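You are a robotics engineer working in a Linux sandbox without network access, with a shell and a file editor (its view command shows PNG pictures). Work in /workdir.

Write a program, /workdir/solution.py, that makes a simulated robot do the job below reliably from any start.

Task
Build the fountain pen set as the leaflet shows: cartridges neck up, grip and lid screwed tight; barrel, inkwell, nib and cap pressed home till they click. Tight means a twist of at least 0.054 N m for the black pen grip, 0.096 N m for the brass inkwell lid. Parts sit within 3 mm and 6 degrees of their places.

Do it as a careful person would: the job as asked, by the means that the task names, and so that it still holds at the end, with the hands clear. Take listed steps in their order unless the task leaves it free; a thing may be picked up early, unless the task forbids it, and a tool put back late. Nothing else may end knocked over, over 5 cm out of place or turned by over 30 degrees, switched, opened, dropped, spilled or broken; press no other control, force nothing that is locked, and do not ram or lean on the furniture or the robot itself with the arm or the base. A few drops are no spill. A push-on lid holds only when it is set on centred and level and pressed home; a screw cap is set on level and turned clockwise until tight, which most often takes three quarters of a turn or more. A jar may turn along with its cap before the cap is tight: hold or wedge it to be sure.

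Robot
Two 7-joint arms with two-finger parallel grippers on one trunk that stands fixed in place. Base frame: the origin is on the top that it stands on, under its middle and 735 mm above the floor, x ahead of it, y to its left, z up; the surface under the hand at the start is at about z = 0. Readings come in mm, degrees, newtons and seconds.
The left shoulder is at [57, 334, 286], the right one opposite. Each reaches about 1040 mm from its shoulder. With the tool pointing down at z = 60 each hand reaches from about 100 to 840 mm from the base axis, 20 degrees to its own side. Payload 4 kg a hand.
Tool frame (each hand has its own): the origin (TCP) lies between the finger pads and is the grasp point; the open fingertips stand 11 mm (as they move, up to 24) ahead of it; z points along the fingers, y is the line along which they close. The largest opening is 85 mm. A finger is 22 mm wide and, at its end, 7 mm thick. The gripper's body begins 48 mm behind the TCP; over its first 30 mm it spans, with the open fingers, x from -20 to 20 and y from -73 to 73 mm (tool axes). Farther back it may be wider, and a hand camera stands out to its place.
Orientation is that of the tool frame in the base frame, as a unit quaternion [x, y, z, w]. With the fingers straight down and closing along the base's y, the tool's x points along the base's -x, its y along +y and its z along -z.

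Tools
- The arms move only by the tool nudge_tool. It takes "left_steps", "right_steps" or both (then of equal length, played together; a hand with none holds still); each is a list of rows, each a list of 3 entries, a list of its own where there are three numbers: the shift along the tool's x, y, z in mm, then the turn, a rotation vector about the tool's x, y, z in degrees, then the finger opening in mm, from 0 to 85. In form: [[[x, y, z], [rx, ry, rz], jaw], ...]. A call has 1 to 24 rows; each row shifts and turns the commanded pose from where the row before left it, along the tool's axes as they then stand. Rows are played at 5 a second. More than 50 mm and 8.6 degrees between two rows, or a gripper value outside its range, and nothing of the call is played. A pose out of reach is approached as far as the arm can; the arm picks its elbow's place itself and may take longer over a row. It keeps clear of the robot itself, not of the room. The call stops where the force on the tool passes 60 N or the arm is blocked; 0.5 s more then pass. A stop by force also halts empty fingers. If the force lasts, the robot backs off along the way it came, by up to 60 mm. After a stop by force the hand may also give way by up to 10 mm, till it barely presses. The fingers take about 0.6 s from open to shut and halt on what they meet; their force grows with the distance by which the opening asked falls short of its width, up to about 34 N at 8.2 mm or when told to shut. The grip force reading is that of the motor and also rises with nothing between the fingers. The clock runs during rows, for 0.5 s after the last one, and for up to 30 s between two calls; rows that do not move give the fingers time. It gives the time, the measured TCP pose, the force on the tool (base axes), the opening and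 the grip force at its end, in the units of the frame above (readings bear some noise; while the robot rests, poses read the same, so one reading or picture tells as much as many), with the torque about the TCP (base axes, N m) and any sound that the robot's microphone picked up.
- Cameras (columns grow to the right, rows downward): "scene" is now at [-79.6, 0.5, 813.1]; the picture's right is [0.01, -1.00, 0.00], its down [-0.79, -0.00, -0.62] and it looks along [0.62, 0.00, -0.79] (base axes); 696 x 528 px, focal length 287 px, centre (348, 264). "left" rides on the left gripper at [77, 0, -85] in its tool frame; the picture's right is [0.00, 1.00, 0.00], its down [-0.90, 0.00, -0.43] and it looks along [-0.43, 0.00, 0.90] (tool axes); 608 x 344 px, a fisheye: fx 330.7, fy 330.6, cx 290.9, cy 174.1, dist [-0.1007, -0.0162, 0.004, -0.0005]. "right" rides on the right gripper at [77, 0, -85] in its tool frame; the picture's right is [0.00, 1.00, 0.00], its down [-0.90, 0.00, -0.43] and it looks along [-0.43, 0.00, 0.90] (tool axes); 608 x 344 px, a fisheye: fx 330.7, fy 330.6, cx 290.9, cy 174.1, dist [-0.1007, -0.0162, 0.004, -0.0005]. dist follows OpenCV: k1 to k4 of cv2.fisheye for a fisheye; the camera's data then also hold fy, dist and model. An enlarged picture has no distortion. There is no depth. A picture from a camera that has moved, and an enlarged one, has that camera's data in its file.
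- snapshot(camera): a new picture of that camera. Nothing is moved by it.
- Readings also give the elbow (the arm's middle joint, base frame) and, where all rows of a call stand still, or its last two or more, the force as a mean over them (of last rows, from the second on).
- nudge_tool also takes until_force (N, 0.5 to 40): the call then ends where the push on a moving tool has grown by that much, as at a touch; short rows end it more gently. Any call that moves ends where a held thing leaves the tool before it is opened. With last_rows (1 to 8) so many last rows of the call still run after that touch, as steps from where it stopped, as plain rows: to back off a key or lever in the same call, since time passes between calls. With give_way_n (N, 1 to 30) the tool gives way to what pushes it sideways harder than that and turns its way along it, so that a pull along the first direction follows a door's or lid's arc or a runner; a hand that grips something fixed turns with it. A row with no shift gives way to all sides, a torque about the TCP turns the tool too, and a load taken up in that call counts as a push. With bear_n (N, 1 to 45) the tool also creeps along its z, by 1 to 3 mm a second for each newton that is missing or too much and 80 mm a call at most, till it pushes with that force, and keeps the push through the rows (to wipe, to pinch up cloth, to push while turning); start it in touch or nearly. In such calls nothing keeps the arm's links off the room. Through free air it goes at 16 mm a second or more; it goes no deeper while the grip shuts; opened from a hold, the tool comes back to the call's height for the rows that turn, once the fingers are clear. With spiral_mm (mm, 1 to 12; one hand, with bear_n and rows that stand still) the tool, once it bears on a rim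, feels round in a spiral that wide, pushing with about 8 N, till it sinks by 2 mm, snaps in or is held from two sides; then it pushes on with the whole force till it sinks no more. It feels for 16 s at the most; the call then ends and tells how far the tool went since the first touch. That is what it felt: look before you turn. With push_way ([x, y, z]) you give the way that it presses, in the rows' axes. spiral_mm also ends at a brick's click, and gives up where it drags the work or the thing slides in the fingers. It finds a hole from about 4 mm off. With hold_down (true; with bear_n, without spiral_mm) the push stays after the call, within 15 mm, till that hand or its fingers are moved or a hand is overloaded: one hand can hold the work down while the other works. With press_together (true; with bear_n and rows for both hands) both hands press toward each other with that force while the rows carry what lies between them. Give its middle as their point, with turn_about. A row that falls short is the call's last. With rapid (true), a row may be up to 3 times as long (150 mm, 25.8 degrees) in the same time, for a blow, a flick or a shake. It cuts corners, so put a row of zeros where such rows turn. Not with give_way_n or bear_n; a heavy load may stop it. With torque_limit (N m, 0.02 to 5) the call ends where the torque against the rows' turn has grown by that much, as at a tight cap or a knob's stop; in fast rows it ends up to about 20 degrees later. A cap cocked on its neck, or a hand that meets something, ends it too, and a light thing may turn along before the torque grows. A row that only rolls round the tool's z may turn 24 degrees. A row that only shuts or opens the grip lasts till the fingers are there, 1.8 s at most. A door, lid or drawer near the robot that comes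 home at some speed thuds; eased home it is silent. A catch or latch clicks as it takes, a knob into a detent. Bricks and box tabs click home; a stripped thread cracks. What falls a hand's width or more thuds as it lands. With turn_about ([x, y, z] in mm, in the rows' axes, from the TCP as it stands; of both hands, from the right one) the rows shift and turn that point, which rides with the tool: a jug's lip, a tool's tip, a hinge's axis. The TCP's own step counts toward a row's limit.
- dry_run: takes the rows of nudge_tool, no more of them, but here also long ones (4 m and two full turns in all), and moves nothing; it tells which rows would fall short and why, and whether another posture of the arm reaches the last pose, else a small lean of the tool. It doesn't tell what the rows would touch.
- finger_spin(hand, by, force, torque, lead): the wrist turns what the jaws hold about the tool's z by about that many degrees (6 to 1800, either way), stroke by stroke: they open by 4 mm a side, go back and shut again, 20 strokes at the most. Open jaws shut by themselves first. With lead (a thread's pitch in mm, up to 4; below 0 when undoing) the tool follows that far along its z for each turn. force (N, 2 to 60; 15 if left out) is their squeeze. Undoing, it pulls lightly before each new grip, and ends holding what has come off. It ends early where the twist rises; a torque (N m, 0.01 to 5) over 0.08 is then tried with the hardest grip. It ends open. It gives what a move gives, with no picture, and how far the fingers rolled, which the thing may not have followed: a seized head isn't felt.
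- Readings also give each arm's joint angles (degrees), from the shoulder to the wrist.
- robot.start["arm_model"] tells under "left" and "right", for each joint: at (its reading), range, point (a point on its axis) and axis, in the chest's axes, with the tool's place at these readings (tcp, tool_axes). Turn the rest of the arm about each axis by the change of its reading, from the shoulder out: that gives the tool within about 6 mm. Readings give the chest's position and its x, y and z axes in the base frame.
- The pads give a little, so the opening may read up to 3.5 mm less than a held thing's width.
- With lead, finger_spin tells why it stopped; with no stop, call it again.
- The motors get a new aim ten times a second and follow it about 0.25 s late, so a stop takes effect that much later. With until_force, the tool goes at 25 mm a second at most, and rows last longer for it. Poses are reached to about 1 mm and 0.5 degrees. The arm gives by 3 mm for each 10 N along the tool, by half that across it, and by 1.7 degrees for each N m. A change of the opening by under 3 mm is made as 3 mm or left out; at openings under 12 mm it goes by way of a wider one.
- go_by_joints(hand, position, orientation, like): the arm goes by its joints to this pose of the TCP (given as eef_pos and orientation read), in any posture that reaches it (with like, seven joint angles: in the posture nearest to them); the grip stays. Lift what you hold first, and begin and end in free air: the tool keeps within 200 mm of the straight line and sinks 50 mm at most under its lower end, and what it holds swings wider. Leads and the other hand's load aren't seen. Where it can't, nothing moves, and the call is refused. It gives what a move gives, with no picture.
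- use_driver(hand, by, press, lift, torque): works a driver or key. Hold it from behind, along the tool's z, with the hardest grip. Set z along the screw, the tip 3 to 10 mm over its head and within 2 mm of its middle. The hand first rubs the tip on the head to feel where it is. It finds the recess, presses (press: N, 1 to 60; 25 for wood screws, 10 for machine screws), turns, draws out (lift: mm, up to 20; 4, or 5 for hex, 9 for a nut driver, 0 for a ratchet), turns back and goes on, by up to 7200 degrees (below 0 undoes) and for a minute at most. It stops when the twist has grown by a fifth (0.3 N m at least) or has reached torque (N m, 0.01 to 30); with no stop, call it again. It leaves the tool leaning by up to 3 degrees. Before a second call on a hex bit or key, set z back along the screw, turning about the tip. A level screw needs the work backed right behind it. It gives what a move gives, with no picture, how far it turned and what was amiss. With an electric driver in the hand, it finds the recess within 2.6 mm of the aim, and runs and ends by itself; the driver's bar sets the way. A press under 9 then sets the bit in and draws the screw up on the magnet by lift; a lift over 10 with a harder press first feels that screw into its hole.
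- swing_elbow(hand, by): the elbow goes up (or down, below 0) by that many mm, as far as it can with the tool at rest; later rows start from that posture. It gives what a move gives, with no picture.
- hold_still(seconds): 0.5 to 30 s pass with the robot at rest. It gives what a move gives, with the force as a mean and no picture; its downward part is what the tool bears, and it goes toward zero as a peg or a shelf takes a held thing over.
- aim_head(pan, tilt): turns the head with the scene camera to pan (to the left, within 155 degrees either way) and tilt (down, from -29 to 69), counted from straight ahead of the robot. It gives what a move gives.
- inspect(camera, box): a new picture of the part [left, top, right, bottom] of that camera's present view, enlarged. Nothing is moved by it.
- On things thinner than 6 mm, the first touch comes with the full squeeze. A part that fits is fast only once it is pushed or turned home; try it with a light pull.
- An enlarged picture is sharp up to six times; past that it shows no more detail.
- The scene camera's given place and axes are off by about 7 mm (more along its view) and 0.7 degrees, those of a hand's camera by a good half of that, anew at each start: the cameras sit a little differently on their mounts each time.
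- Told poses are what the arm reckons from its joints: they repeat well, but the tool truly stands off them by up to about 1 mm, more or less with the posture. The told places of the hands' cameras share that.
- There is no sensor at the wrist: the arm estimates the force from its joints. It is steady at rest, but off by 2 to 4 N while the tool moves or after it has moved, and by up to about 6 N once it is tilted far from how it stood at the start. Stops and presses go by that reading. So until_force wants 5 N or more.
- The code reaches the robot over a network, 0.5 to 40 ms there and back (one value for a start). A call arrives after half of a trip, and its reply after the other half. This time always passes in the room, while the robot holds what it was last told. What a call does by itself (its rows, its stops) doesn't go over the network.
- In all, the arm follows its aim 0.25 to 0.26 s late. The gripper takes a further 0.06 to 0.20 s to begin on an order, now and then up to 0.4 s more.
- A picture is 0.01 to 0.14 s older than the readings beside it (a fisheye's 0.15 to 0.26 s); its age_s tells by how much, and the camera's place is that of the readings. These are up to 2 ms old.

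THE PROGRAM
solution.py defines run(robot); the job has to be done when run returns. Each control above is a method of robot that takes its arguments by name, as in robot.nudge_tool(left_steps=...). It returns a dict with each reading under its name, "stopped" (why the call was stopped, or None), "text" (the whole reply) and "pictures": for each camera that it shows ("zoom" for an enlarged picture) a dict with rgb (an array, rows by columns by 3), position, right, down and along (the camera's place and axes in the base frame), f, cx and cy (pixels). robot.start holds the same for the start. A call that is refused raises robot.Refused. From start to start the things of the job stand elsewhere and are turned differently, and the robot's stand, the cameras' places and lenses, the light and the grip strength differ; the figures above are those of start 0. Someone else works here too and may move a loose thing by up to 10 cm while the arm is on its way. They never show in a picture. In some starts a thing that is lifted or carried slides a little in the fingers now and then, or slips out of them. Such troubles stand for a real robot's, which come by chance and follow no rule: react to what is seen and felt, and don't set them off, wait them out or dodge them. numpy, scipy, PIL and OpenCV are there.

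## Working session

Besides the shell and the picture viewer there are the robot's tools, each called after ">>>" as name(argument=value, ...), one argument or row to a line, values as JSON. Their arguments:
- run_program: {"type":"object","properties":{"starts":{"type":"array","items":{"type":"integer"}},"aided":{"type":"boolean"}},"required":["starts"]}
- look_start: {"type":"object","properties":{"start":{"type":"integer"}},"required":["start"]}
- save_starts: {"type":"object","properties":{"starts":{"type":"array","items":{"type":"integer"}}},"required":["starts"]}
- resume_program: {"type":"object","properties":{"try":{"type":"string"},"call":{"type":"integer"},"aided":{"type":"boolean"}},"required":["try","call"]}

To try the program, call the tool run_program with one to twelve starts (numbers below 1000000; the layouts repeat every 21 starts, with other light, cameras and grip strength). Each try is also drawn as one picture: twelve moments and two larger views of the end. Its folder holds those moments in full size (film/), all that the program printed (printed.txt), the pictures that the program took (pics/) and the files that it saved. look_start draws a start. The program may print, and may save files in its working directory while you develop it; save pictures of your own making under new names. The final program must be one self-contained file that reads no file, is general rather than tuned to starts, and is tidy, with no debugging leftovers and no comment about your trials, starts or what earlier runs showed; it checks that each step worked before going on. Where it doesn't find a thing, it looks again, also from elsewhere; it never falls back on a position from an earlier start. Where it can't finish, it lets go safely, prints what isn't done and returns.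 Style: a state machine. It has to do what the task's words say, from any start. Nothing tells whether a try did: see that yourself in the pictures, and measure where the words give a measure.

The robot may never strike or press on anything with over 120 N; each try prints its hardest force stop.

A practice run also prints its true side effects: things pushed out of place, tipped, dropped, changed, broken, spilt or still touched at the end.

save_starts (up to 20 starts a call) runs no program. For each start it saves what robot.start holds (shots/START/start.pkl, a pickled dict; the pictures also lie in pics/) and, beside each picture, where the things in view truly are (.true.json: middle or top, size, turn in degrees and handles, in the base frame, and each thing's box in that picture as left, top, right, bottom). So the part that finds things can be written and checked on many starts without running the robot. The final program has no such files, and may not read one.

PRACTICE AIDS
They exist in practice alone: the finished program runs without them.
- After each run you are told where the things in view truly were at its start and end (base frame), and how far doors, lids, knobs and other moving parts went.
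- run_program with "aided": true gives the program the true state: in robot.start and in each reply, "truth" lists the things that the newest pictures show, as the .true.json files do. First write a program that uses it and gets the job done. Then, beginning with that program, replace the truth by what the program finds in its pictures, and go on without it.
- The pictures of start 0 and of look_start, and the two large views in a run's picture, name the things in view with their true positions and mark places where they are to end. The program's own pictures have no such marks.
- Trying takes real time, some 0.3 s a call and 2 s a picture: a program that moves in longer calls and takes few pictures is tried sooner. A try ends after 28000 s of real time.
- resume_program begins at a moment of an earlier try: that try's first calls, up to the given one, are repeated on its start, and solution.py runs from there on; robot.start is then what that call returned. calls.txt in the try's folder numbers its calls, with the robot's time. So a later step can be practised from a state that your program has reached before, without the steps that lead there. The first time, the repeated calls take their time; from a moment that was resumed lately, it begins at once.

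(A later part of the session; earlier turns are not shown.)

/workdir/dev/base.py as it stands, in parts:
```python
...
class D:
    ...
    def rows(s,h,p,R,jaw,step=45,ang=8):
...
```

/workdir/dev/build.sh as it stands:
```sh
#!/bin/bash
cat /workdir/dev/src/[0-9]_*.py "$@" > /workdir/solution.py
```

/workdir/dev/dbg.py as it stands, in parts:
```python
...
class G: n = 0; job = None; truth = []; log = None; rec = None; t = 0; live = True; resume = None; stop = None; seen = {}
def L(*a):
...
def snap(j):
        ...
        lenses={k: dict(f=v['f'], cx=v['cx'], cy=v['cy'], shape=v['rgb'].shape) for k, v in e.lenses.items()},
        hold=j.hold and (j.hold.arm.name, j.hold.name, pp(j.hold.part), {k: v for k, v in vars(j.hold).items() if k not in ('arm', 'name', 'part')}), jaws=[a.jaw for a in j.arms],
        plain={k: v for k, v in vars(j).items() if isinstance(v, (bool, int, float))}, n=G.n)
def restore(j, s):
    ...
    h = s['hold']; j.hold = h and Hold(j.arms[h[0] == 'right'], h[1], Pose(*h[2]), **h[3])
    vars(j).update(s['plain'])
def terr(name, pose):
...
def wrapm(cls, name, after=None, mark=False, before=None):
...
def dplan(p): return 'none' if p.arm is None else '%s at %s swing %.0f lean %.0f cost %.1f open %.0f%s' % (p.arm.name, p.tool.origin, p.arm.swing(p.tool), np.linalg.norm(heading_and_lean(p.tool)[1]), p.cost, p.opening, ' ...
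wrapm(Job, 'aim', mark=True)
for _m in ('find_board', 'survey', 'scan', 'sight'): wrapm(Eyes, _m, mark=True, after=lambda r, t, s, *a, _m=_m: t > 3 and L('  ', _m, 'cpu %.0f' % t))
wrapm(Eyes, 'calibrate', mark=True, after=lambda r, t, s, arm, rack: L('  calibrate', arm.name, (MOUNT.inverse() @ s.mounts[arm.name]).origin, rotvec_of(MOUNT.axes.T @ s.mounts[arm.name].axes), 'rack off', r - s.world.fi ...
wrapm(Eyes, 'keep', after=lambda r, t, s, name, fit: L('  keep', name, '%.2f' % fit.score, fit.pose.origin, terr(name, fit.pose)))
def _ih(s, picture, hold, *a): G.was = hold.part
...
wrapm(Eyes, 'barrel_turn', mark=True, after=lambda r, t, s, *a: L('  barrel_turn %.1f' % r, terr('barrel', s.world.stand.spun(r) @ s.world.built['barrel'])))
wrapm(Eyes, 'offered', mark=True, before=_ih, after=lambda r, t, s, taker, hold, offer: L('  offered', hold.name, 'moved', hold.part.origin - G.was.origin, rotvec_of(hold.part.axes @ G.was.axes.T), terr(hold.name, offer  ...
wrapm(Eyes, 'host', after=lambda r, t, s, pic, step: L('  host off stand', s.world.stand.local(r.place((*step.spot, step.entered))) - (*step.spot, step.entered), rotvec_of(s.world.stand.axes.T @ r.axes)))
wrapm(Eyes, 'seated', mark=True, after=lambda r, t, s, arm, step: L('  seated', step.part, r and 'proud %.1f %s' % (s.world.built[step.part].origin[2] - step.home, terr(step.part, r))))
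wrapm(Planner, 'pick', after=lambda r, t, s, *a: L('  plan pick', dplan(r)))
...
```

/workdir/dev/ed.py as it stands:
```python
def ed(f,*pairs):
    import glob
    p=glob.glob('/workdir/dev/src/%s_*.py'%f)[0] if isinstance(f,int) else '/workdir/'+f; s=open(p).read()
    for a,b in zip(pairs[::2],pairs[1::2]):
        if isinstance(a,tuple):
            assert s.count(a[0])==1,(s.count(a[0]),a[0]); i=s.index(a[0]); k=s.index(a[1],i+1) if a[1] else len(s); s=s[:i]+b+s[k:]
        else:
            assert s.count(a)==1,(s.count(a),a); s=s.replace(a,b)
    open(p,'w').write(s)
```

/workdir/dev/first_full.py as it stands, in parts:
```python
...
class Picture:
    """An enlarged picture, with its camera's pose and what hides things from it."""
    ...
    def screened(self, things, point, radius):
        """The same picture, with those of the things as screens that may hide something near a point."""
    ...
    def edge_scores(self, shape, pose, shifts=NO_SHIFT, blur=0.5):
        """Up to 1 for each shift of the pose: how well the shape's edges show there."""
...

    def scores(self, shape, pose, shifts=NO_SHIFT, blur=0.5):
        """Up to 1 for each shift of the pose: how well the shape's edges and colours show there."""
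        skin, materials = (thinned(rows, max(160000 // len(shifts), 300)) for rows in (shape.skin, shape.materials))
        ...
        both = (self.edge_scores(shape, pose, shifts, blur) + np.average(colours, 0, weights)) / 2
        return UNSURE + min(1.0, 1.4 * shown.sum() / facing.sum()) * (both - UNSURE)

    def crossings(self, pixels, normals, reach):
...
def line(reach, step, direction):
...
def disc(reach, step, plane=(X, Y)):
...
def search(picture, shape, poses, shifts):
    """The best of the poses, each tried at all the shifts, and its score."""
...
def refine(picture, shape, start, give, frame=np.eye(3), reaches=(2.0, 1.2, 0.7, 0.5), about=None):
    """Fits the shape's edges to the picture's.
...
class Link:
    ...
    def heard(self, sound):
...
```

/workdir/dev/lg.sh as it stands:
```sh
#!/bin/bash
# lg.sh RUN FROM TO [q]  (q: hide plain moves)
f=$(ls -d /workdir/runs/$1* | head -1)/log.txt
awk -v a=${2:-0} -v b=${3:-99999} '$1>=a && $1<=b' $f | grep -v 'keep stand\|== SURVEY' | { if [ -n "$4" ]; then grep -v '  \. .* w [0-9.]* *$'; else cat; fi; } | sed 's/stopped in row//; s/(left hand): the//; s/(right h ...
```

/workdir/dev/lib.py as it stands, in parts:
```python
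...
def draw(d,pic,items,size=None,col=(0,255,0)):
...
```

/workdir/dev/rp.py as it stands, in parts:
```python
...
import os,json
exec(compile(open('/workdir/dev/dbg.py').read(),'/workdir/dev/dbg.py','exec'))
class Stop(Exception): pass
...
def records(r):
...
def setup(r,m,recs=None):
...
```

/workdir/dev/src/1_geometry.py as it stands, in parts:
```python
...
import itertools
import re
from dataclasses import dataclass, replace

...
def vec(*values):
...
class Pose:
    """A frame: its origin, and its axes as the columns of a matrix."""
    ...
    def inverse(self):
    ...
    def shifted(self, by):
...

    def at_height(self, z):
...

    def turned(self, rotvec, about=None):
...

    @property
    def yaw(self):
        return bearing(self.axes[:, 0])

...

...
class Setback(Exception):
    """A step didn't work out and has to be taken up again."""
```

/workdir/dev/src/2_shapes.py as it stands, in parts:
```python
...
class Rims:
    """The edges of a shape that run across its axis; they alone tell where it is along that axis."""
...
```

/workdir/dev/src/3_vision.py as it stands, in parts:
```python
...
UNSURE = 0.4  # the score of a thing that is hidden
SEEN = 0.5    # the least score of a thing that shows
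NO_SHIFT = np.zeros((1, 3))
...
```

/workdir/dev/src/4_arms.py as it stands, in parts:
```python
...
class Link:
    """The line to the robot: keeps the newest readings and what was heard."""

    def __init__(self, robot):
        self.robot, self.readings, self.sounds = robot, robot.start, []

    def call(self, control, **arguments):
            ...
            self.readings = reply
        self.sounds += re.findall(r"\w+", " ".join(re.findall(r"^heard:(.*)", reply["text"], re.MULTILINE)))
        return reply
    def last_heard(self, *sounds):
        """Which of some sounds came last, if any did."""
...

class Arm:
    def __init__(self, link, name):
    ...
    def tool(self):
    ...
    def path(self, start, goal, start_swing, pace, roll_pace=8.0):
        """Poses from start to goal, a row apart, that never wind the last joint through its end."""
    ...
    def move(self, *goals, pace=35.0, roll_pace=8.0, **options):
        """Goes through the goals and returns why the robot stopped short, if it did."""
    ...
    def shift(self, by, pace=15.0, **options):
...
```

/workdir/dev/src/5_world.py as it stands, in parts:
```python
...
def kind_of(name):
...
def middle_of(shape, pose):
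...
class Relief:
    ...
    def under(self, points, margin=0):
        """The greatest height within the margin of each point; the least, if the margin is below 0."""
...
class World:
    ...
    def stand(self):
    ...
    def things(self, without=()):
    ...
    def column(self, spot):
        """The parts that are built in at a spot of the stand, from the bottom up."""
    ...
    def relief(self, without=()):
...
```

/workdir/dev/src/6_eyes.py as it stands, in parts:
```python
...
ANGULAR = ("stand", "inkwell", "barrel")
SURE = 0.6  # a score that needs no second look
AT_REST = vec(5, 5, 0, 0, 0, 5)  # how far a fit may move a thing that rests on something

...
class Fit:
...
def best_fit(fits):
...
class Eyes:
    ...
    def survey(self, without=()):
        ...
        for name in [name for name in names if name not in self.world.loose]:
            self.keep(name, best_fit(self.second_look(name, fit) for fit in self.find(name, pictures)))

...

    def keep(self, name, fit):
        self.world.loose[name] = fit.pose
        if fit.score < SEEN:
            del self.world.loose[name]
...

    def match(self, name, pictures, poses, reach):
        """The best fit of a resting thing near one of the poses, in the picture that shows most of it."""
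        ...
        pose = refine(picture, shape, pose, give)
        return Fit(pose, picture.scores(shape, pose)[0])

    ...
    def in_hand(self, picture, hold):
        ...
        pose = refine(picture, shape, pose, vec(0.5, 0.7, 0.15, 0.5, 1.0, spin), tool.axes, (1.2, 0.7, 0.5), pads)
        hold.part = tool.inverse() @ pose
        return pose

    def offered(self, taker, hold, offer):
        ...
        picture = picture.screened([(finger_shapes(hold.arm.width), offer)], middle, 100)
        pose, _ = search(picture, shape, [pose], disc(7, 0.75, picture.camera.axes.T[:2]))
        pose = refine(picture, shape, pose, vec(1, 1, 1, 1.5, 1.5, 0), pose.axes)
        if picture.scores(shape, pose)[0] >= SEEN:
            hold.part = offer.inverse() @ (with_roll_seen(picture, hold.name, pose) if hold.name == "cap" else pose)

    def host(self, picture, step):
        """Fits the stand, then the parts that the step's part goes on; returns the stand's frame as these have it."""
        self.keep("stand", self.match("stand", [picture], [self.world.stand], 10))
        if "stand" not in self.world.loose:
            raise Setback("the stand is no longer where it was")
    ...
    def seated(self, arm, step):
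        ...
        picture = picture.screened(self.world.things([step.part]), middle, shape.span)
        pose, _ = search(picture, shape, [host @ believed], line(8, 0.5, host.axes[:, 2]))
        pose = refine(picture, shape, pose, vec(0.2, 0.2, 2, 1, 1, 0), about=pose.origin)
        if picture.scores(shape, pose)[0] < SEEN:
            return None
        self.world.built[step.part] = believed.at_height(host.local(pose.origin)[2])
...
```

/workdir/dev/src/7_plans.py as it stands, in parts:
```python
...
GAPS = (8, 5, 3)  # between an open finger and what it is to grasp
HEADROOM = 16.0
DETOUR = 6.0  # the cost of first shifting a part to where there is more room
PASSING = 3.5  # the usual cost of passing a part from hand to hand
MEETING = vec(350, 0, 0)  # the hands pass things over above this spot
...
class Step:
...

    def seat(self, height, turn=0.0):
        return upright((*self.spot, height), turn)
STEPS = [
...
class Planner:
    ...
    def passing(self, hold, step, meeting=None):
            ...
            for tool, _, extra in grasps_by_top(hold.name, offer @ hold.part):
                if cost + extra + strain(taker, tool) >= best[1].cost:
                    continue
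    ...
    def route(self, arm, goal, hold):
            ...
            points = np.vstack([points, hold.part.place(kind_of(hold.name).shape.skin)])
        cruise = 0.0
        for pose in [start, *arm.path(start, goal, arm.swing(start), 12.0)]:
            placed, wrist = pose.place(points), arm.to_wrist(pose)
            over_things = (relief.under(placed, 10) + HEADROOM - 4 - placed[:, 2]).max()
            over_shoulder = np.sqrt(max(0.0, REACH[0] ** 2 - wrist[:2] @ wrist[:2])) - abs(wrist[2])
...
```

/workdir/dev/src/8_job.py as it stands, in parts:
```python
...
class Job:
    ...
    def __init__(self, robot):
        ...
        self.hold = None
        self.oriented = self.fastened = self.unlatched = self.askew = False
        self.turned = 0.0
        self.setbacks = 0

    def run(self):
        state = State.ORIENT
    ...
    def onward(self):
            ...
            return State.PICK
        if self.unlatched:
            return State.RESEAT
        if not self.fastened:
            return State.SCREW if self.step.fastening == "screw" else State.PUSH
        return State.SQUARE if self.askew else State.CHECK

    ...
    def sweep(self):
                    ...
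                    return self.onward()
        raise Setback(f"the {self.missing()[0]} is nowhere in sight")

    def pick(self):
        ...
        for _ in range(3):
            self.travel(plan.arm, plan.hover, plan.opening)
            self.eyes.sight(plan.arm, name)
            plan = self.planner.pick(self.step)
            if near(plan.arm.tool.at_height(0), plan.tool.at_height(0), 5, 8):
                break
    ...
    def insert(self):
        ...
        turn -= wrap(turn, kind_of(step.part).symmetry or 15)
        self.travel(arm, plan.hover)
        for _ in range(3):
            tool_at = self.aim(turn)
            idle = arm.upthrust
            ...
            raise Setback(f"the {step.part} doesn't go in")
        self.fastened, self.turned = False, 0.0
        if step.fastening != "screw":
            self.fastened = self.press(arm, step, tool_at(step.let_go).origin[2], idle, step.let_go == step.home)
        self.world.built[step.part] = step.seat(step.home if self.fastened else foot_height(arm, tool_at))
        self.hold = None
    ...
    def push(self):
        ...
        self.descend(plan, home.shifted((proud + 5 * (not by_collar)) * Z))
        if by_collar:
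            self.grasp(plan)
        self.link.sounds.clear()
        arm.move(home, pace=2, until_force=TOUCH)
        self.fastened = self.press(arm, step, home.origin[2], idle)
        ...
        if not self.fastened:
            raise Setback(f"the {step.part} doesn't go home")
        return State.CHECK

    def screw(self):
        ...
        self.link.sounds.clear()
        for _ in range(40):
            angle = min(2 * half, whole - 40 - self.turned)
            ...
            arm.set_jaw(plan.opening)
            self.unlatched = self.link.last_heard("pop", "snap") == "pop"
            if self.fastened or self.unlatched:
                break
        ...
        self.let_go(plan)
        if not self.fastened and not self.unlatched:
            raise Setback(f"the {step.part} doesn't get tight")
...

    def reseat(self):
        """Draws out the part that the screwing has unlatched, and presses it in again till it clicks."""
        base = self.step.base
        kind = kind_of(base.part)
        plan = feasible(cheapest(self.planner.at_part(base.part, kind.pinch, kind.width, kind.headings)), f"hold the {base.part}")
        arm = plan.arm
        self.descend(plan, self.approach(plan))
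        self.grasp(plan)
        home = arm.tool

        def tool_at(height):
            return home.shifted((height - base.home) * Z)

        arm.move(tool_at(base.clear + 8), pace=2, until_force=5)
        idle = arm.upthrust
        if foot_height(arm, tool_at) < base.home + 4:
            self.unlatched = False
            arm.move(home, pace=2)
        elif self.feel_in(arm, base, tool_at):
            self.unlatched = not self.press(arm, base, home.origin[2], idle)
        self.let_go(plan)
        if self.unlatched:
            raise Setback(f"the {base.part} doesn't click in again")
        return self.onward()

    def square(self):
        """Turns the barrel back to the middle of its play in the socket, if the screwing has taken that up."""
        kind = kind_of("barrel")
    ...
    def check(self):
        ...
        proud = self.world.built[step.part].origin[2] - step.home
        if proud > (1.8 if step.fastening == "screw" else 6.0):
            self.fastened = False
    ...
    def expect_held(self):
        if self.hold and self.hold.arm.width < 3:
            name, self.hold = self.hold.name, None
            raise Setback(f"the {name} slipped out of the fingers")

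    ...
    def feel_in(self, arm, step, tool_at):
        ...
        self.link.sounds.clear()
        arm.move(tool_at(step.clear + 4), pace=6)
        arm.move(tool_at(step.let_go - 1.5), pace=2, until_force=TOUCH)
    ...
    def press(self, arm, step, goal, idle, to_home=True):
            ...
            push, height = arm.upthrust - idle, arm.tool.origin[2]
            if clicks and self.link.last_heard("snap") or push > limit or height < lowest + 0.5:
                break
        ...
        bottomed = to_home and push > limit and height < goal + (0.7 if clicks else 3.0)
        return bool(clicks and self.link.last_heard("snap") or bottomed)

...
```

```bash
cd /workdir; dev/lg.sh 032_start1 255 300 | grep -v "host\|plan" | cut -c1-140; dev/lg.sh 032_start7 320 332 | cut -c1-130; python - <<'E'
import sys; sys.path.insert(0,'/workdir/dev')
from rp import *
for x in records('032_start1'):
    if x[0]=='call' and x[1] in (287,): print(x[4]['text'][:1500]); print([ (o['name'],o['centre'],o.get('tilt'),o.get('foot_top_z')) for o in x[4].get('truth',[])])
E
```

```text
 255 431 r 2 [223.3 150.3 71.6] F [ 2.2 0.4 -0.1] w 42.0 
 256 433 r 7 {'uf': 7.0} [224.1 150.8 66.5] F [ 0.8 -0.6 -0.5] w 42.0 6 TOUCH 
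 257 440 r 3 {'bear_n': 10, 'spiral_mm': 3} [224.2 147.5 60.9] F [ 1.9 -2. 0.9] w 42.0 3 (right hand): it sank and bears again, or is held f
 257 440 feel_in True foot 14.2
 258 441 r 2 [224.3 147.6 60.8] F [ 1.2 -4.4 6. ] w 42.0 
 259 442 r 2 [224.3 147.7 60.7] F [ 0.6 -5.5 10.2] w 42.0 
 260 443 r 2 [224.5 147.8 60.5] F [-0.1 -7.3 15.9] w 42.0 
 261 444 r 2 [223.8 147.5 59.6] F [-2.8 -9.5 21.2] w 42.0 ['heard: snap']
 262 445 r 1 [223.8 147.5 59.6] F [ 0.1 -4.7 8.8] w 42.0 
 262 445 press True goal 59.7 idle -1.5
 263 447 r 3 [223.8 147.5 59.6] F [ 1.9 -0.1 0.4] w 50.0 
 264 448 r 3 [224.2 148.6 97.5] F [ 1.1 -0.6 -1.2] w 50.0 
 264 448 == CHECK inkwell
 265 449 r 2 [224.3 148.1 102.1] F [ 0.7 0.2 -1. ] w 30.0 
 267 450 seated inkwell proud -0.8 err [ 1.1 0.4 -0.8] tilt 0/0 yaw -76.4/14.0
 268 456 r 24 [ 331.8 -541.6 298. ] F [0.7 1.2 0.3] w 30.0 
 269 457 r 1 [ 330.5 -539.2 300. ] F [1. 0.4 0.6] w 30.0 
 270 459 . swing r 0 {'by': 35.89999999999998} [ 330.2 -539.5 300. ] F [1.6 0.3 1.3] w 30.0 
 272 459 == PICK lid
 273 463 r 9 [ 357.8 -349.5 76.1] F [-0.8 -0.3 0.5] w 48.1 
 275 464 keep lid 0.83 [ 354.6 -348.5 9.2] err [ 0.6 0.5 -0.3] tilt 0/0 yaw 0.0/99.0
 276 467 r 10 {'uf': 12.0} [ 354.1 -349.4 36.3] F [2. 0.7 0.3] w 48.1 
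 277 468 r 3 [ 354.1 -349.4 36.4] F [1.8 0.5 0.4] w 32.5 
 278 469 r 4 {'uf': 25} [ 353.2 -349.5 56.5] F [1.8 0.1 0.3] w 32.5 
 279 471 r 2 [ 354.5 -347.8 76.2] F [ 1.8 -0.5 0. ] w 32.5 
 279 471 == INSERT lid
 280 476 r 22 [224.8 149.1 103.6] F [ 2.1 0.4 -0.4] w 32.5 
 282 477 in_hand lid 0.64 moved [ 0.1 0.1 -0. ] [-0.2 0.4 0. ] err [0.8 1.1 0.6] tilt 0/1 yaw 73.3/172.0 
 283 479 r 1 [223.9 145.4 105.3] F [ 2.2 -0.2 0.2] w 32.5 
 285 480 in_hand lid 0.64 moved [ 0. 0. -0.] [-0.3 0.4 0. ] err [0.4 0.8 0.7] tilt 0/1 yaw 73.8/173.0 
 286 482 r 3 [223.9 146. 92.6] F [ 2. -1.4 0.6] w 32.5 
 287 484 r 5 {'uf': 7.0} [224.7 146.3 85.3] F [-0.5 -2.8 5.3] w 32.5 ['heard: pop']
 287 484 feel_in True foot 49.5
 288 485 r 3 [224.6 146.3 85.3] F [ 1.4 -1.6 0.5] w 40.5 ['heard: snap']
 289 486 r 2 [225.5 146.6 109.5] F [ 0.2 -0.4 0. ] w 40.5 
 289 486 == SCREW lid
 290 488 r 4 [224.7 146.7 110.4] F [0.8 0.5 0.6] w 43.1 
 292 489 seated lid proud 3.3 err [ 1.8 -0.5 -1.2] tilt 2/0 yaw -76.6/172.0
 293 492 r 11 {'uf': 12.0} [224. 144.6 84.2] F [ 1.4 -0.4 1.4] w 43.1 
 294 494 r 3 [224.5 145.3 84.4] F [ 1.9 -0.3 1.2] w 31.9 
 295 496 r 6 [224.1 145.6 83.9] F [ 1.3 -0.7 -0.8] w 31.9 
 296 497 r 3 [224.1 145.6 83.8] F [ 0.4 -0.3 -0.9] w 42.4 
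 297 499 r 5 [226.6 145.7 84.2] F [ 1.5 -0.8 1. ] w 42.4 
 298 500 r 3 [225.4 144.9 84.1] F [-0.5 -2. 0.6] w 31.9 
 299 502 r 6 [223.8 144.3 83.5] F [-2.6 -3.5 2.2] w 31.5 
 300 504 r 3 [223.8 144.3 83.5] F [1.9 0.3 0.1] w 42.0 
 320 530 l 3 [242. 35.7 85. ] F [-0.2 -0.6 -0.1] w 31.5 
 321 532 l 6 [244.3 35.1 84.3] F [ 2.5 -2.1 0.1] w 31.5 
 322 534 l 3 [244.3 35.1 84.3] F [-1.3 -1.4 -0.8] w 42.2 
 323 536 l 5 [241.3 35.8 83.1] F [-0.3 -0.4 -0.1] w 42.2 
 324 537 l 3 [241.8 36.1 83.2] F [ 2.2 -0.2 -0.1] w 31.5 
 325 539 l 6 [243.4 35. 82.9] F [3.1 0.8 1.2] w 31.5 ['heard: pop']
 326 540 l 3 [243.4 35. 82.9] F [-1.3 -0.8 -0.4] w 42.2 ['heard: snap']
 327 542 l 5 [240.7 35.6 82.7] F [-0.1 -0.5 0. ] w 42.2 
 328 544 l 3 [241. 36. 82.6] F [ 2.5 -0.6 -0.2] w 31.5 
 329 545 l 6 [242.7 35.2 82. ] F [ 3.6 -1.3 1.5] w 31.5 
 330 547 l 3 [242.7 35.2 81.9] F [-1.6 -1.1 -0.2] w 42.2 
 331 549 l 5 [240.2 35.9 82.8] F [-0.4 -1.4 -0.8] w 42.2 
 332 550 l 3 [240.1 36. 82.6] F [-0.8 -1.3 -0.3] w 31.5 
time_s: 483.6
left_eef_pos: [330.1, 539.8, 299.6]
left_orientation: [1.0, 0.0, 0.0, 0.0]
left_force: [-1.0, 0.9, -0.9]
left_torque: [-0.1, -0.18, 0.11]
left_gripper_width: 30.0
left_grasp_force: 0.1
left_joint angles: [77.7, -12.6, 106.4, 103.4, 12.6, 73.4, 25.4]
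left_elbow: [54.8, 417.2, 698.1]
right_eef_pos: [224.7, 146.3, 85.3]
right_orientation: [0.799, 0.601, -0.011, 0.0]
right_force: [-0.5, -2.8, 5.3]
right_torque: [0.22, 0.15, 0.03]
right_gripper_width: 32.5
right_grasp_force: 41.3
right_joint angles: [41.0, 53.9, -54.2, 89.7, 46.6, 62.4, -33.2]
right_elbow: [319.9, -115.1, 538.0]
right joints allow a turn about the tool's z of: [210.0, -220.0]
chest position: [0.0, -0.1, 285.8]
chest axes: [[1.0, 0.0, 0.0], [0.0, 1.0, 0.0], [0.0, 0.0, 1.0]]
head pan, tilt: [-0.1, 62.0]
heard: pop
[('green marble stand', [238.0, 89.0, 33.0], 0, [9.0, 57.0]), ('ink cartridge', [238.0, 89.0, 77.0], 0, [41.0, 114.0]), ('ink cartridge', [235.0, -252.0, 46.0], 0, [9.0, 82.0]), ('ink cartridge', [235.0, -297.0, 46.0], 0, [9.0, 82.0]), ('six-sided pen barrel', [238.0, 89.0, 66.0], 0, [31.0, 101.0]), ('black pen grip', [238.0, 89.0, 112.0], 0, [94.0, 129.0]), ('gold pen nib', [238.0, 89.0, 136.0], 0, [119.0, 153.0]), ('peach pen cap', [239.0, 88.0, 133.0], 0, [106.0, 160.0]), ('blue inkwell', [224.0, 146.0, 42.0], 0, [22.0, 62.0]), ('brass inkwell lid', [224.0, 146.0, 65.0], 0, [58.0, 71.0]), ('cream craft board', [305.0, -50.0, 12.0], 0, [0.0, 23.0]), ('orange t-shirt', [211.0, 537.0, 38.0], None, None), ('pen set leaflet', [572.0, -50.0, 133.0], 0, [0.0, 265.0])]
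```

```bash
cd /workdir/dev && cat > /tmp/e4.py <<'E'
import sys; sys.path.insert(0,'/workdir/dev')
from ed import ed
ed(4,'''keeps the newest readings and what was heard."""''','''keeps the newest readings, and counts the catches heard to snap in and not to pop out again."""''',
"self.robot, self.readings, self.sounds = robot, robot.start, []","self.robot, self.readings, self.clicks = robot, robot.start, 0",
("        self.sounds += re","class Arm:"),'''        heard = " ".join(line for line in reply["text"].splitlines() if line.startswith("heard:"))
        self.clicks += heard.count("snap") - heard.count("pop")
        return reply


''')
ed(1,"import re\n","")
ed(8,"self.oriented = self.fastened = self.unlatched = self.askew = False","self.oriented = self.fastened = self.askew = False\n        self.clicks_due = 1",
'''        if self.unlatched:
            return State.RESEAT
''','',
'''        return State.SQUARE if self.askew''','''        if self.link.clicks < self.clicks_due:
            return State.RESEAT
        return State.SQUARE if self.askew''',
'''        self.link.sounds.clear()
        arm.move(home, pace=2''','''        arm.move(home, pace=2''',
'''            raise Setback(f"the {step.part} doesn't go home")
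        return State.CHECK''','''            raise Setback(f"the {step.part} doesn't go home")
        return self.onward()''',
'''        self.link.sounds.clear()
        for _ in range(40):''','''        for _ in range(40):''',
'''            self.unlatched = self.link.last_heard("pop", "snap") == "pop"
            if self.fastened or self.unlatched:''','''            if self.fastened:''',
"if not self.fastened and not self.unlatched:","if not self.fastened:",
("    def reseat(self):","    def square(self):"),
'''    def reseat(self):
        """A click is missing: tries the topmost clicking part with a light pull, and presses it in anew if it comes."""
        clicking = [step for step in STEPS if step.fastening == "click" and step.part in self.world.column(self.step.spot)]
        step, kind = clicking[-1], kind_of(clicking[-1].part)
        plans = self.planner.at_part(step.part, kind.pinch, kind.width, kind.headings)
        plan = feasible(cheapest(plans), f"hold the {step.part}")
        self.descend(plan, self.approach(plan))
        self.grasp(plan)
        arm, home, clicks = plan.arm, plan.arm.tool, self.link.clicks

        def tool_at(height):
            return home.shifted((height - step.home) * Z)

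        arm.shift((max(other.clear - other.home for other in clicking) + 8) * Z, pace=2, until_force=5)
        if foot_height(arm, tool_at) < step.home + 4:
            self.clicks_due = clicks
            arm.move(home, pace=2)
        else:
            self.clicks_due, idle = self.link.clicks + 1, arm.upthrust
            if self.feel_in(arm, step, tool_at):
                self.press(arm, step, home.origin[2], idle)
        self.let_go(plan)
        if self.link.clicks < self.clicks_due:
            raise Setback(f"the {step.part} doesn't click in")
        return self.onward()

''',
'''        self.setbacks = 0
        self.planner.failed.clear()
        return State.SURVEY if self.steps else State.FINISH''','''        if not self.steps:
            return State.FINISH
        self.setbacks, self.clicks_due = 0, self.link.clicks + (self.step.fastening == "click")
        self.planner.failed.clear()
        return State.SURVEY''',
'''        self.link.sounds.clear()
        arm.move(tool_at(step.clear + 4)''','''        arm.move(tool_at(step.clear + 4)''',
'''if clicks and self.link.last_heard("snap") or push''','''if clicks and self.link.clicks >= self.clicks_due or push''',
'''return bool(clicks and self.link.last_heard("snap") or bottomed)''','''return bool(clicks and self.link.clicks >= self.clicks_due or bottomed)''')
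ed(7,('''    @property
    def base(self):''',"    def seat(self"),"",
'''            over_things = (relief.under(placed, 10) + HEADROOM - 4 - placed[:, 2]).max()''',
'''            over_things = (np.maximum(relief.under(placed, 10), unknown) + HEADROOM - 4 - placed[:, 2]).max()''',
'''        cruise = 0.0
''','''        cruise, unknown = 0.0, 0.0 if "stand" in self.world.loose else PEN_HEIGHT
''',
"HEADROOM = 16.0\n","HEADROOM = 16.0\nPEN_HEIGHT = 160.0\n")
ed('dev/dbg.py',"jaws=[a.jaw for a in j.arms],","jaws=[a.jaw for a in j.arms], clicks=j.link.clicks,","    vars(j).update(s['plain'])","    vars(j).update(s['plain']); j.link.clicks = s.get('clicks', 0)\n    if 'clicks' not in s: j.clicks_due = int(j.steps[0].fastening == 'click' and not (j.fastened and j.steps[0].part in w.built))")
E
python /tmp/e4.py; cat > seat_t.py <<'E'
from rp import *
ims=[]
def T(name,pose):
    k=name.split()[0]; c=[o for o in G.truth if o['name'].split()[-1]==k]; m=middle_of(kind_of(name).shape,pose); return min(c,key=lambda o:np.linalg.norm(m-o['centre']))
G.log=open('/dev/null','w'); rows={}
for r in sys.argv[1:]:
    R=records(r)
    for m in [x for x in R if x[0]=='mark' and x[2]=='Eyes.seated']:
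        j,fk,f=setup(r,m,R); st=f.args[1]; b=j.world.stand@j.world.built[st.part]; was=j.world.built[st.part].origin[2]
        try: p=f()
        except Setback as e: p=None
        o=T(st.part,b); tz=o['foot_top_z'][0]-9
        rows.setdefault((st.part[:9]+('1' if st.part[-1]=='1' else ''),tz>st.home+2),[]).append('%s'%('NONE' if p is None else '%.1f(%.2f)'%(j.world.built[st.part].origin[2]-tz,G.score)))
        if os.environ.get('SHOW') and os.environ['SHOW'] in st.part:
            d=fk.shots[-1]; a=f.args[0]; pic=Picture(d,a.tool@j.eyes.mounts[a.name],j.eyes.tones[a.name]); sh=kind_of(st.part).shape; q=p or b
            ims.append(draw(d,pic.screened(j.world.things([st.part]),q.origin,100),[(sh,q)],300))
for k,v in rows.items(): print(k,*v)
if ims:
    ims+=[ims[0]*0]*(-len(ims)%5); cv2.imwrite('/tmp/a.png',np.vstack([np.hstack(ims[i:i+5]) for i in range(0,len(ims),5)])[...,::-1])
E
cat > /tmp/e5.py <<'E'
import sys; sys.path.insert(0,'/workdir/dev')
from ed import ed
ed(3,'''    def scores(self, shape, pose, shifts=NO_SHIFT, blur=0.5):
        """Up to 1 for each shift of the pose: how well the shape's edges and colours show there."""''',
'''    def scores(self, shape, pose, shifts=NO_SHIFT, blur=0.5, enough=0.7):
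        """Up to 1 for each shift of the pose: how well the shape's edges and colours show there.

        The score tends to UNSURE if less than the share `enough` of the shape is in view.
        """''',
"min(1.0, 1.4 * shown.sum() / facing.sum()) * (both - UNSURE)\n",'''min(1.0, shown.sum() / facing.sum() / enough) * (both - UNSURE)

    def bears_out(self, shape, pose):
        """The score of a thing where it is expected; for that, a small part of it in view will do."""
        return self.scores(shape, pose, enough=0.1)[0]
''')
ed(6,'''        self.keep("stand", self.match("stand", [picture], [self.world.stand], 10))
''','''        self.keep("stand", self.match("stand", [picture], [self.world.stand], 10, expected=True))
''',
"def match(self, name, pictures, poses, reach):","def match(self, name, pictures, poses, reach, expected=False):",
"        return Fit(pose, picture.scores(shape, pose)[0])","        return Fit(pose, picture.bears_out(shape, pose) if expected else picture.scores(shape, pose)[0])",
'''        pose, _ = search(picture, shape, [host @ believed], line(8, 0.5, host.axes[:, 2]))
        pose = refine(picture, shape, pose, vec(0.2, 0.2, 2, 1, 1, 0), about=pose.origin)
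        if picture.scores(shape, pose)[0] < SEEN:
''','''        heights = np.arange(step.home - 1, max(step.let_go, believed.origin[2]) + 8, 4)
        pose, _ = search(picture, shape, [host @ believed.at_height(z) for z in heights], line(2, 1, host.axes[:, 2]))
        slides = line(5, 0.25, host.axes[:, 2])
        pose = pose.shifted(slides[picture.edge_scores(Rims(shape), pose, slides, 0.3).argmax()])
        pose = refine(picture, shape, pose, vec(0.2, 0.2, 0.5, 0.3, 0.3, 0), reaches=(0.7, 0.5), about=pose.origin)
        if picture.bears_out(shape, pose) < SEEN:
''')
ed('dev/dbg.py',"wrapm(Job, 'aim', mark=True)","wrapm(Job, 'aim', mark=True)\nwrapm(Picture, 'bears_out', after=lambda r, *a: setattr(G, 'score', r))",
"r and 'proud %.1f %s' % (","'%.2f' % G.score, r and 'proud %.1f %s' % (")
E
python /tmp/e5.py; python seat_t.py 026 032_start1 032_start4 032_start5 032_start7
```

```text
('barrel', False) 0.5(0.79) 0.0(0.79) -1.9(0.77) 0.6(0.80) 1.5(0.78)
('cartridge1', True) -1.8(0.80) -0.2(0.54) NONE 1.2(0.75) 0.2(0.76)
('cartridge1', False) -0.4(0.73) -0.2(0.76) 0.3(0.73) 0.7(0.69) 0.1(0.76)
('grip', True) 0.1(0.78) -3.1(0.78) -3.4(0.76)
('grip', False) 0.3(0.74) 0.1(0.74) -1.3(0.79) -1.3(0.77) -0.3(0.80) -0.4(0.81)
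('nib', False) 0.0(0.66) -0.0(0.64) -0.4(0.64)
('cap', False) -1.7(0.60) -1.8(0.62) -3.4(0.63)
('inkwell', False) -0.6(0.84) -0.2(0.83) -0.3(0.84)
('lid', True) 0.2(0.75) -0.5(0.78) -0.1(0.83)
('lid', False) 0.0(0.71) -0.6(0.76) -0.3(0.66)
('cartridge', False) 1.9(0.79) -0.8(0.80) 0.1(0.80) 0.4(0.85) -0.2(0.83) 1.1(0.82)
```

```bash
cd /workdir/dev && SHOW=r python seat_t.py 032_start1 032_start4 032_start7 >/dev/null; cp /tmp/a.png /tmp/b.png; SHOW=cap python seat_t.py 026 032_start1 032_start7 > /dev/null; python - <<'E'
import cv2,numpy as np
a=cv2.imread('/tmp/a.png'); b=cv2.imread('/tmp/b.png'); print(b.shape); cv2.imwrite('/tmp/a.png',np.vstack([b[:900],a]))
E
```

```text
(1200, 1500, 3)
```

View /tmp/a.png

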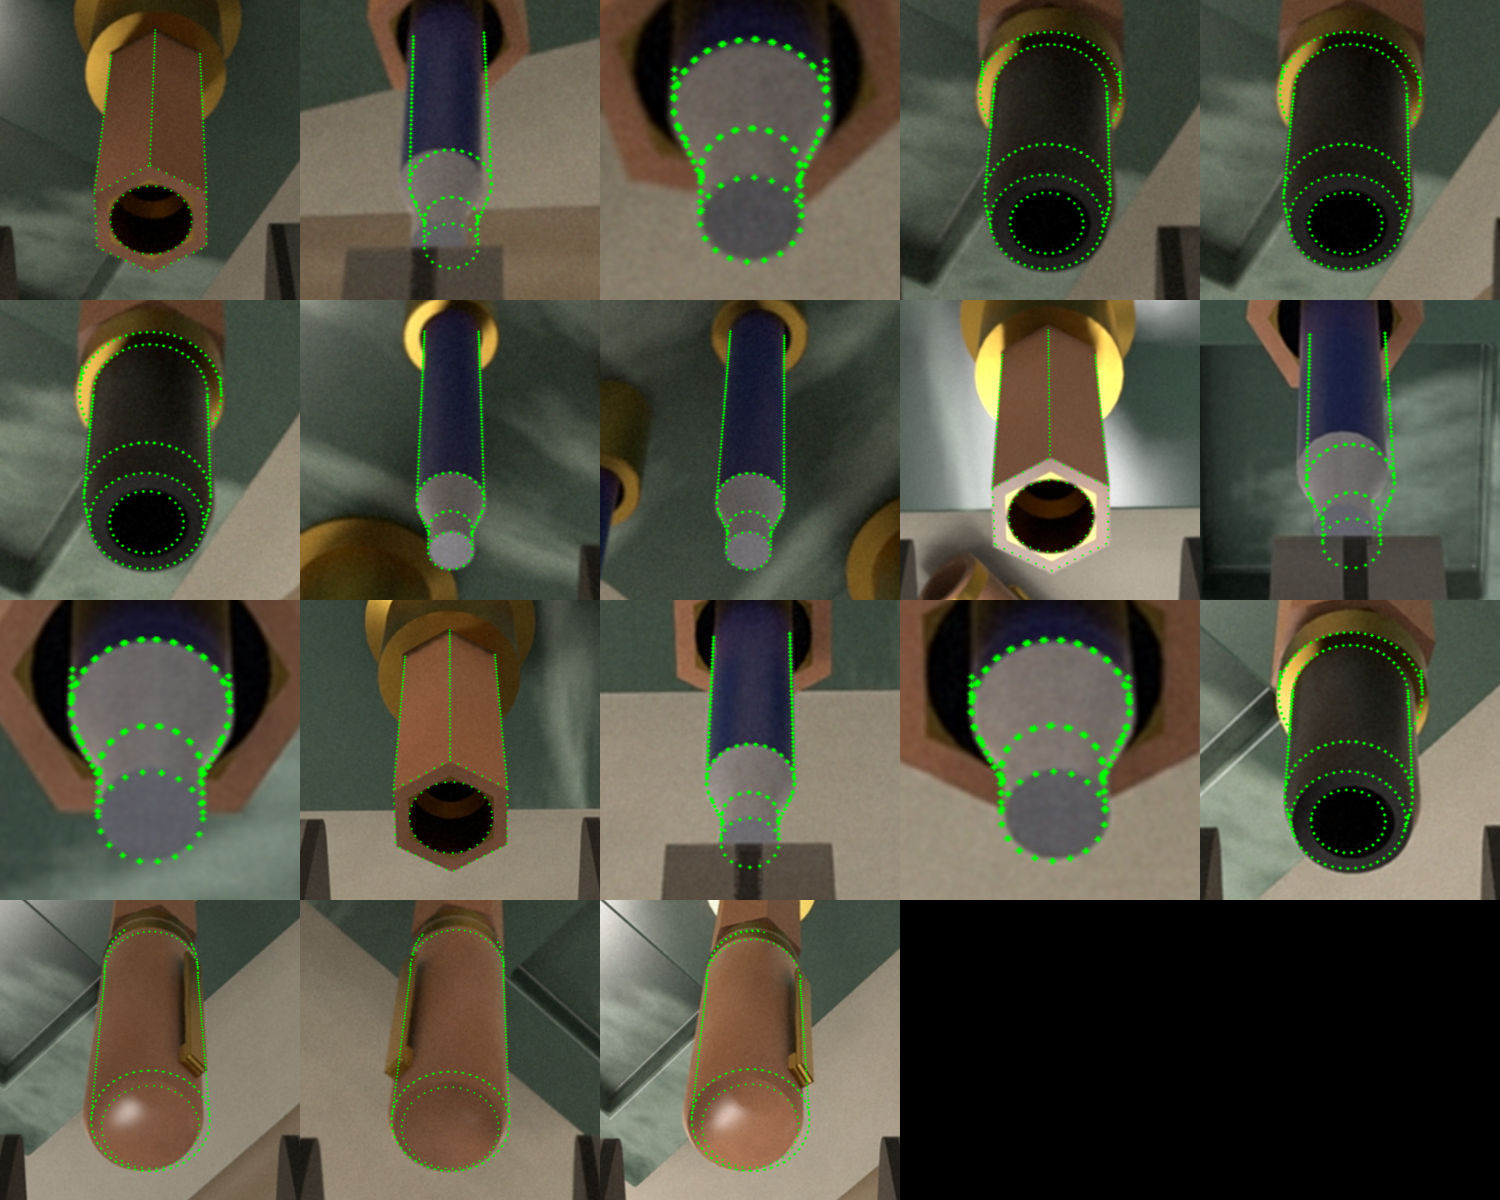

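```bash
cd /workdir/dev && cat > /tmp/e6.py <<'E'
import sys; sys.path.insert(0,'/workdir/dev')
from ed import ed
ed(6,"vec(0.2, 0.2, 0.5, 0.3, 0.3, 0), reaches=(0.7, 0.5), about=pose.origin)","vec(0.3, 0.3, 0.5, 0.7, 0.7, 0), reaches=(1.2, 0.7, 0.5), about=pose.origin)",
'''        hold.part = tool.inverse() @ pose
        return pose
''','''        pose = with_roll_seen(picture, "cap", pose) if hold.name == "cap" and hold.slant < 45 else pose
        hold.part = tool.inverse() @ pose
        return pose
''',
'''        pose, _ = search(picture, shape, [pose], disc(7, 0.75, picture.camera.axes.T[:2]))
        pose = refine(picture, shape, pose, vec(1, 1, 1, 1.5, 1.5, 0), pose.axes)
        if picture.scores(shape, pose)[0] >= SEEN:
''','''        swung = [pose.turned(turn * offer.axes[:, 1], offer.place(20 * Z)) for turn in range(-18, 19, 3)]
        fits = [Fit(refine(picture, shape, search(picture, shape, poses, shifts)[0], vec(1, 1, 1, 1.5, 1.5, 0), pose.axes), doubt)
                for poses, shifts, doubt in (([pose], disc(4, 0.75, picture.camera.axes.T[:2]), 0.0),
                                             (swung, disc(12, 1, offer.axes.T[::2]), 0.05))]
        fit = best_fit(Fit(fit.pose, picture.bears_out(shape, fit.pose) - fit.score) for fit in fits)
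        pose = fit.pose
        if fit.score >= SEEN:
''',
"            self.keep(name, best_fit(self.second_look(name, fit) for fit in self.find(name, pictures)))",
"            self.keep(name, best_fit(self.second_look(name, fit) for fit in self.find(name, pictures)), LIKELY)",
'''    def keep(self, name, fit):
        self.world.loose[name] = fit.pose
        if fit.score < SEEN:''','''    def keep(self, name, fit, least=SEEN):
        self.world.loose[name] = fit.pose
        if fit.score < least:''',
"SURE = 0.6  # a score that needs no second look\n","LIKELY = 0.55  # the least score of a thing newly found from afar\nSURE = 0.6     # a score that needs no second look\n")
ed(6,('''        swung = [pose.turned(turn * offer''','''    def host('''),
'''        swung = [pose.turned(turn * offer.axes[:, 1], offer.place(20 * Z)) for turn in range(-18, 19, 3)]
        fits = []
        for poses, shifts, doubt in (([pose], disc(4, 0.75, picture.camera.axes.T[:2]), 0.0),
                                     (swung, disc(12, 1, offer.axes.T[::2]), 0.05)):
            found = refine(picture, shape, search(picture, shape, poses, shifts)[0], vec(1, 1, 1, 1.5, 1.5, 0), pose.axes)
            fits.append(Fit(found, picture.bears_out(shape, found) - doubt))
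        fit = best_fit(fits)
        if fit.score >= SEEN:
            hold.part = offer.inverse() @ (with_roll_seen(picture, "cap", fit.pose) if hold.name == "cap" else fit.pose)

''')
ed(7,'''                if cost + extra + strain(taker, tool) >= best[1].cost:''','''                extra += 2 * (tool.axes[:, 1] @ offer.axes[:, 1]) ** 2  # crossed fingers centre the part both ways
                if cost + extra + strain(taker, tool) >= best[1].cost:''')
ed(8,'''        self.travel(arm, plan.hover)
        for _ in range(3):
            tool_at''','''        self.fastened, self.turned = False, 0.0
        self.travel(arm, plan.hover)
        for _ in range(3):
            tool_at''',
'''        self.fastened, self.turned = False, 0.0
        if step.fastening != "screw":''','''        if step.fastening != "screw":''',
'''        raise Setback(f"the {self.missing()[0]} is nowhere in sight")''',
'''        name = self.missing()[0]
        if name != "stand":
            self.world.built[name] = self.step.seat(self.step.clear)
        raise Setback(f"the {name} is nowhere in sight, unless it is in its place")''',
'''            name, self.hold = self.hold.name, None
            raise Setback(f"the {name} slipped out of the fingers")''',
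'''            hold, self.hold = self.hold, None
            place = self.world.loose.get("stand", Pose()) @ self.step.seat(self.step.clear)
            if np.linalg.norm((hold.arm.tool @ hold.part).origin[:2] - place.origin[:2]) < 10:
                self.world.built[hold.name] = self.step.seat(self.step.clear)
            raise Setback(f"the {hold.name} slipped out of the fingers")''',
"self.travel(plan.arm, plan.hover, plan.opening)\n        seen = self.eyes.seated(plan.arm, self.step)\n        if seen is None:\n",
"self.travel(plan.arm, plan.hover, max(plan.opening, 24.0))\n        seen = self.eyes.seated(plan.arm, self.step)\n        if seen is None:\n            self.planner.failed.append((plan.arm, plan.tool))\n",
'''        if by_collar:
            self.grasp(plan)
''','''        self.grasp(plan)
''',
'proud > (1.8 if step','proud > (3.0 if step')
ed('dev/dbg.py',"lambda r, t, s, name, fit: L(","lambda r, t, s, name, fit, *a: L(","L('  offered', hold.name, 'moved'","L('  offered', hold.name, '%.2f' % G.score, 'moved'")
E
python /tmp/e6.py; python seat_t.py 026 032_start1 032_start4 032_start5 032_start7; python tplan.py 0 3 5 12 14 16 2>&1 | python -c "
import sys
for l in sys.stdin:
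    p=l.split(' | '); print(p[0][:2],' | '.join(x for x in p if x[:3] in('gri','cap') or '**' in x), l.split()[-1])"; grep -h "in_hand ink" ../runs/026*/log.txt ../runs/032_start1/log.txt | cut -c1-150; for n in 376 416; do python rp.py 032_start1 offered $((n-1)) | cut -c1-160| tail -2; done
```

```text
('barrel', False) 0.6(0.77) 0.0(0.79) -1.8(0.77) 0.9(0.79) 1.6(0.78)
('cartridge1', True) -1.7(0.80) -0.4(0.74) 2.7(0.58) 1.3(0.75) 0.3(0.76)
('cartridge1', False) -0.4(0.78) -0.1(0.76) 0.4(0.73) 0.9(0.69) 0.3(0.76)
('grip', True) 0.2(0.78) -3.1(0.78) -3.5(0.76)
('grip', False) 0.5(0.74) 0.2(0.74) -1.0(0.79) -1.1(0.77) -0.2(0.80) -0.2(0.81)
('nib', False) 0.1(0.66) 0.0(0.64) -0.3(0.64)
('cap', False) -1.8(0.63) -1.9(0.63) -3.3(0.66)
('inkwell', False) -0.6(0.84) -0.3(0.83) -0.3(0.84)
('lid', True) -0.0(0.74) -0.5(0.77) -0.1(0.84)
('lid', False) 0.1(0.71) -0.6(0.77) -0.3(0.66)
('cartridge', False) 2.0(0.79) -0.7(0.80) 0.2(0.80) 0.5(0.84) -0.1(0.83) 1.2(0.82)
0  gri R11/0(3.8)g8>z130 L13/47(3.0)>L35/0(0.5) s75R2/0(2.1) | cap R58/8(8.8)g8>z130 L-125/49(6.1)>L-10/0(0.7) 4s
3  gri L-81/0(3.9)g8>z130 R-13/47(2.8)>R-2/0(0.7) s75R-2/0(2.1) | cap L41/0(4.1)g8>z130 R-14/45(3.2)>R28/0(0.7) 4s
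5  gri R2/0(11.9)g8 ASIDE R0/0(3.4)>z130 L13/47(2.6)>L41/0(0.5) s75L-4/0(2.2) | cap L51/0(4.9)g8>z130 R1/45(3.6)>R-96/0(1.3) 4s
12 gri L19/8(4.2)g8>z130 R-9/51(2.8)>R-62/0(0.7) s75R-2/0(2.1) | cap R-43/0(11.1)g8 ASIDE R0/0(6.7)>z130 L-121/45(5.9)>L-17/0(0.7) 6s
14 gri R-79/0(3.7)g8>z130 L13/47(2.6)>L17/0(0.5) s75L2/0(2.1) | cap L-59/8(7.1)g8>z130 R-71/36(5.5)>R22/8(1.1) 5s
16 gri R-37/8(4.0)g8>z130 L9/51(2.6)>L49/0(0.5) s75L4/0(2.2) | cap L58/10(5.0)g8>z130 R-23/45(2.9)>R37/0(0.7) 4s
 266   437   in_hand inkwell 0.81 moved [-0.3  0.1  0.1] [-0.2 -0.1  0. ] err [-1.8  0.4 -0.4] tilt 0/0 yaw 86.4/176.0
 251   427   in_hand inkwell 0.80 moved [0.3 0.2 0.1] [-0.2  0.5  0.1] err [ 1.5 -0.4 -0.5] tilt 1/0 yaw 12.9/13.0 
 254   429   in_hand inkwell 0.79 moved [0.  0.1 0. ] [-0.3  0.2 -0.1] err [ 1.2 -0.3 -0.3] tilt 0/0 yaw 13.0/13.0 
 377   636   offered cartridge 2 0.84 moved [  0.1   0.3 -14.7] [-0.  12.6  0.1] err [-0.1  1.6 -1.3] tilt 57/57 yaw -90.2/38.0
None
 417   708   offered cartridge 2 0.79 moved [-1.1 -0.1 -1.3] [ 0.  -1.3  0.5] err [ 1.  -0.3  0.1] tilt 45/45 yaw 89.0/148.0
None
```

```bash
cd /workdir/dev && ./build.sh dbg.py && python -c "import ast;ast.parse(open('/workdir/solution.py').read())"
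```

```text
(no output)
```

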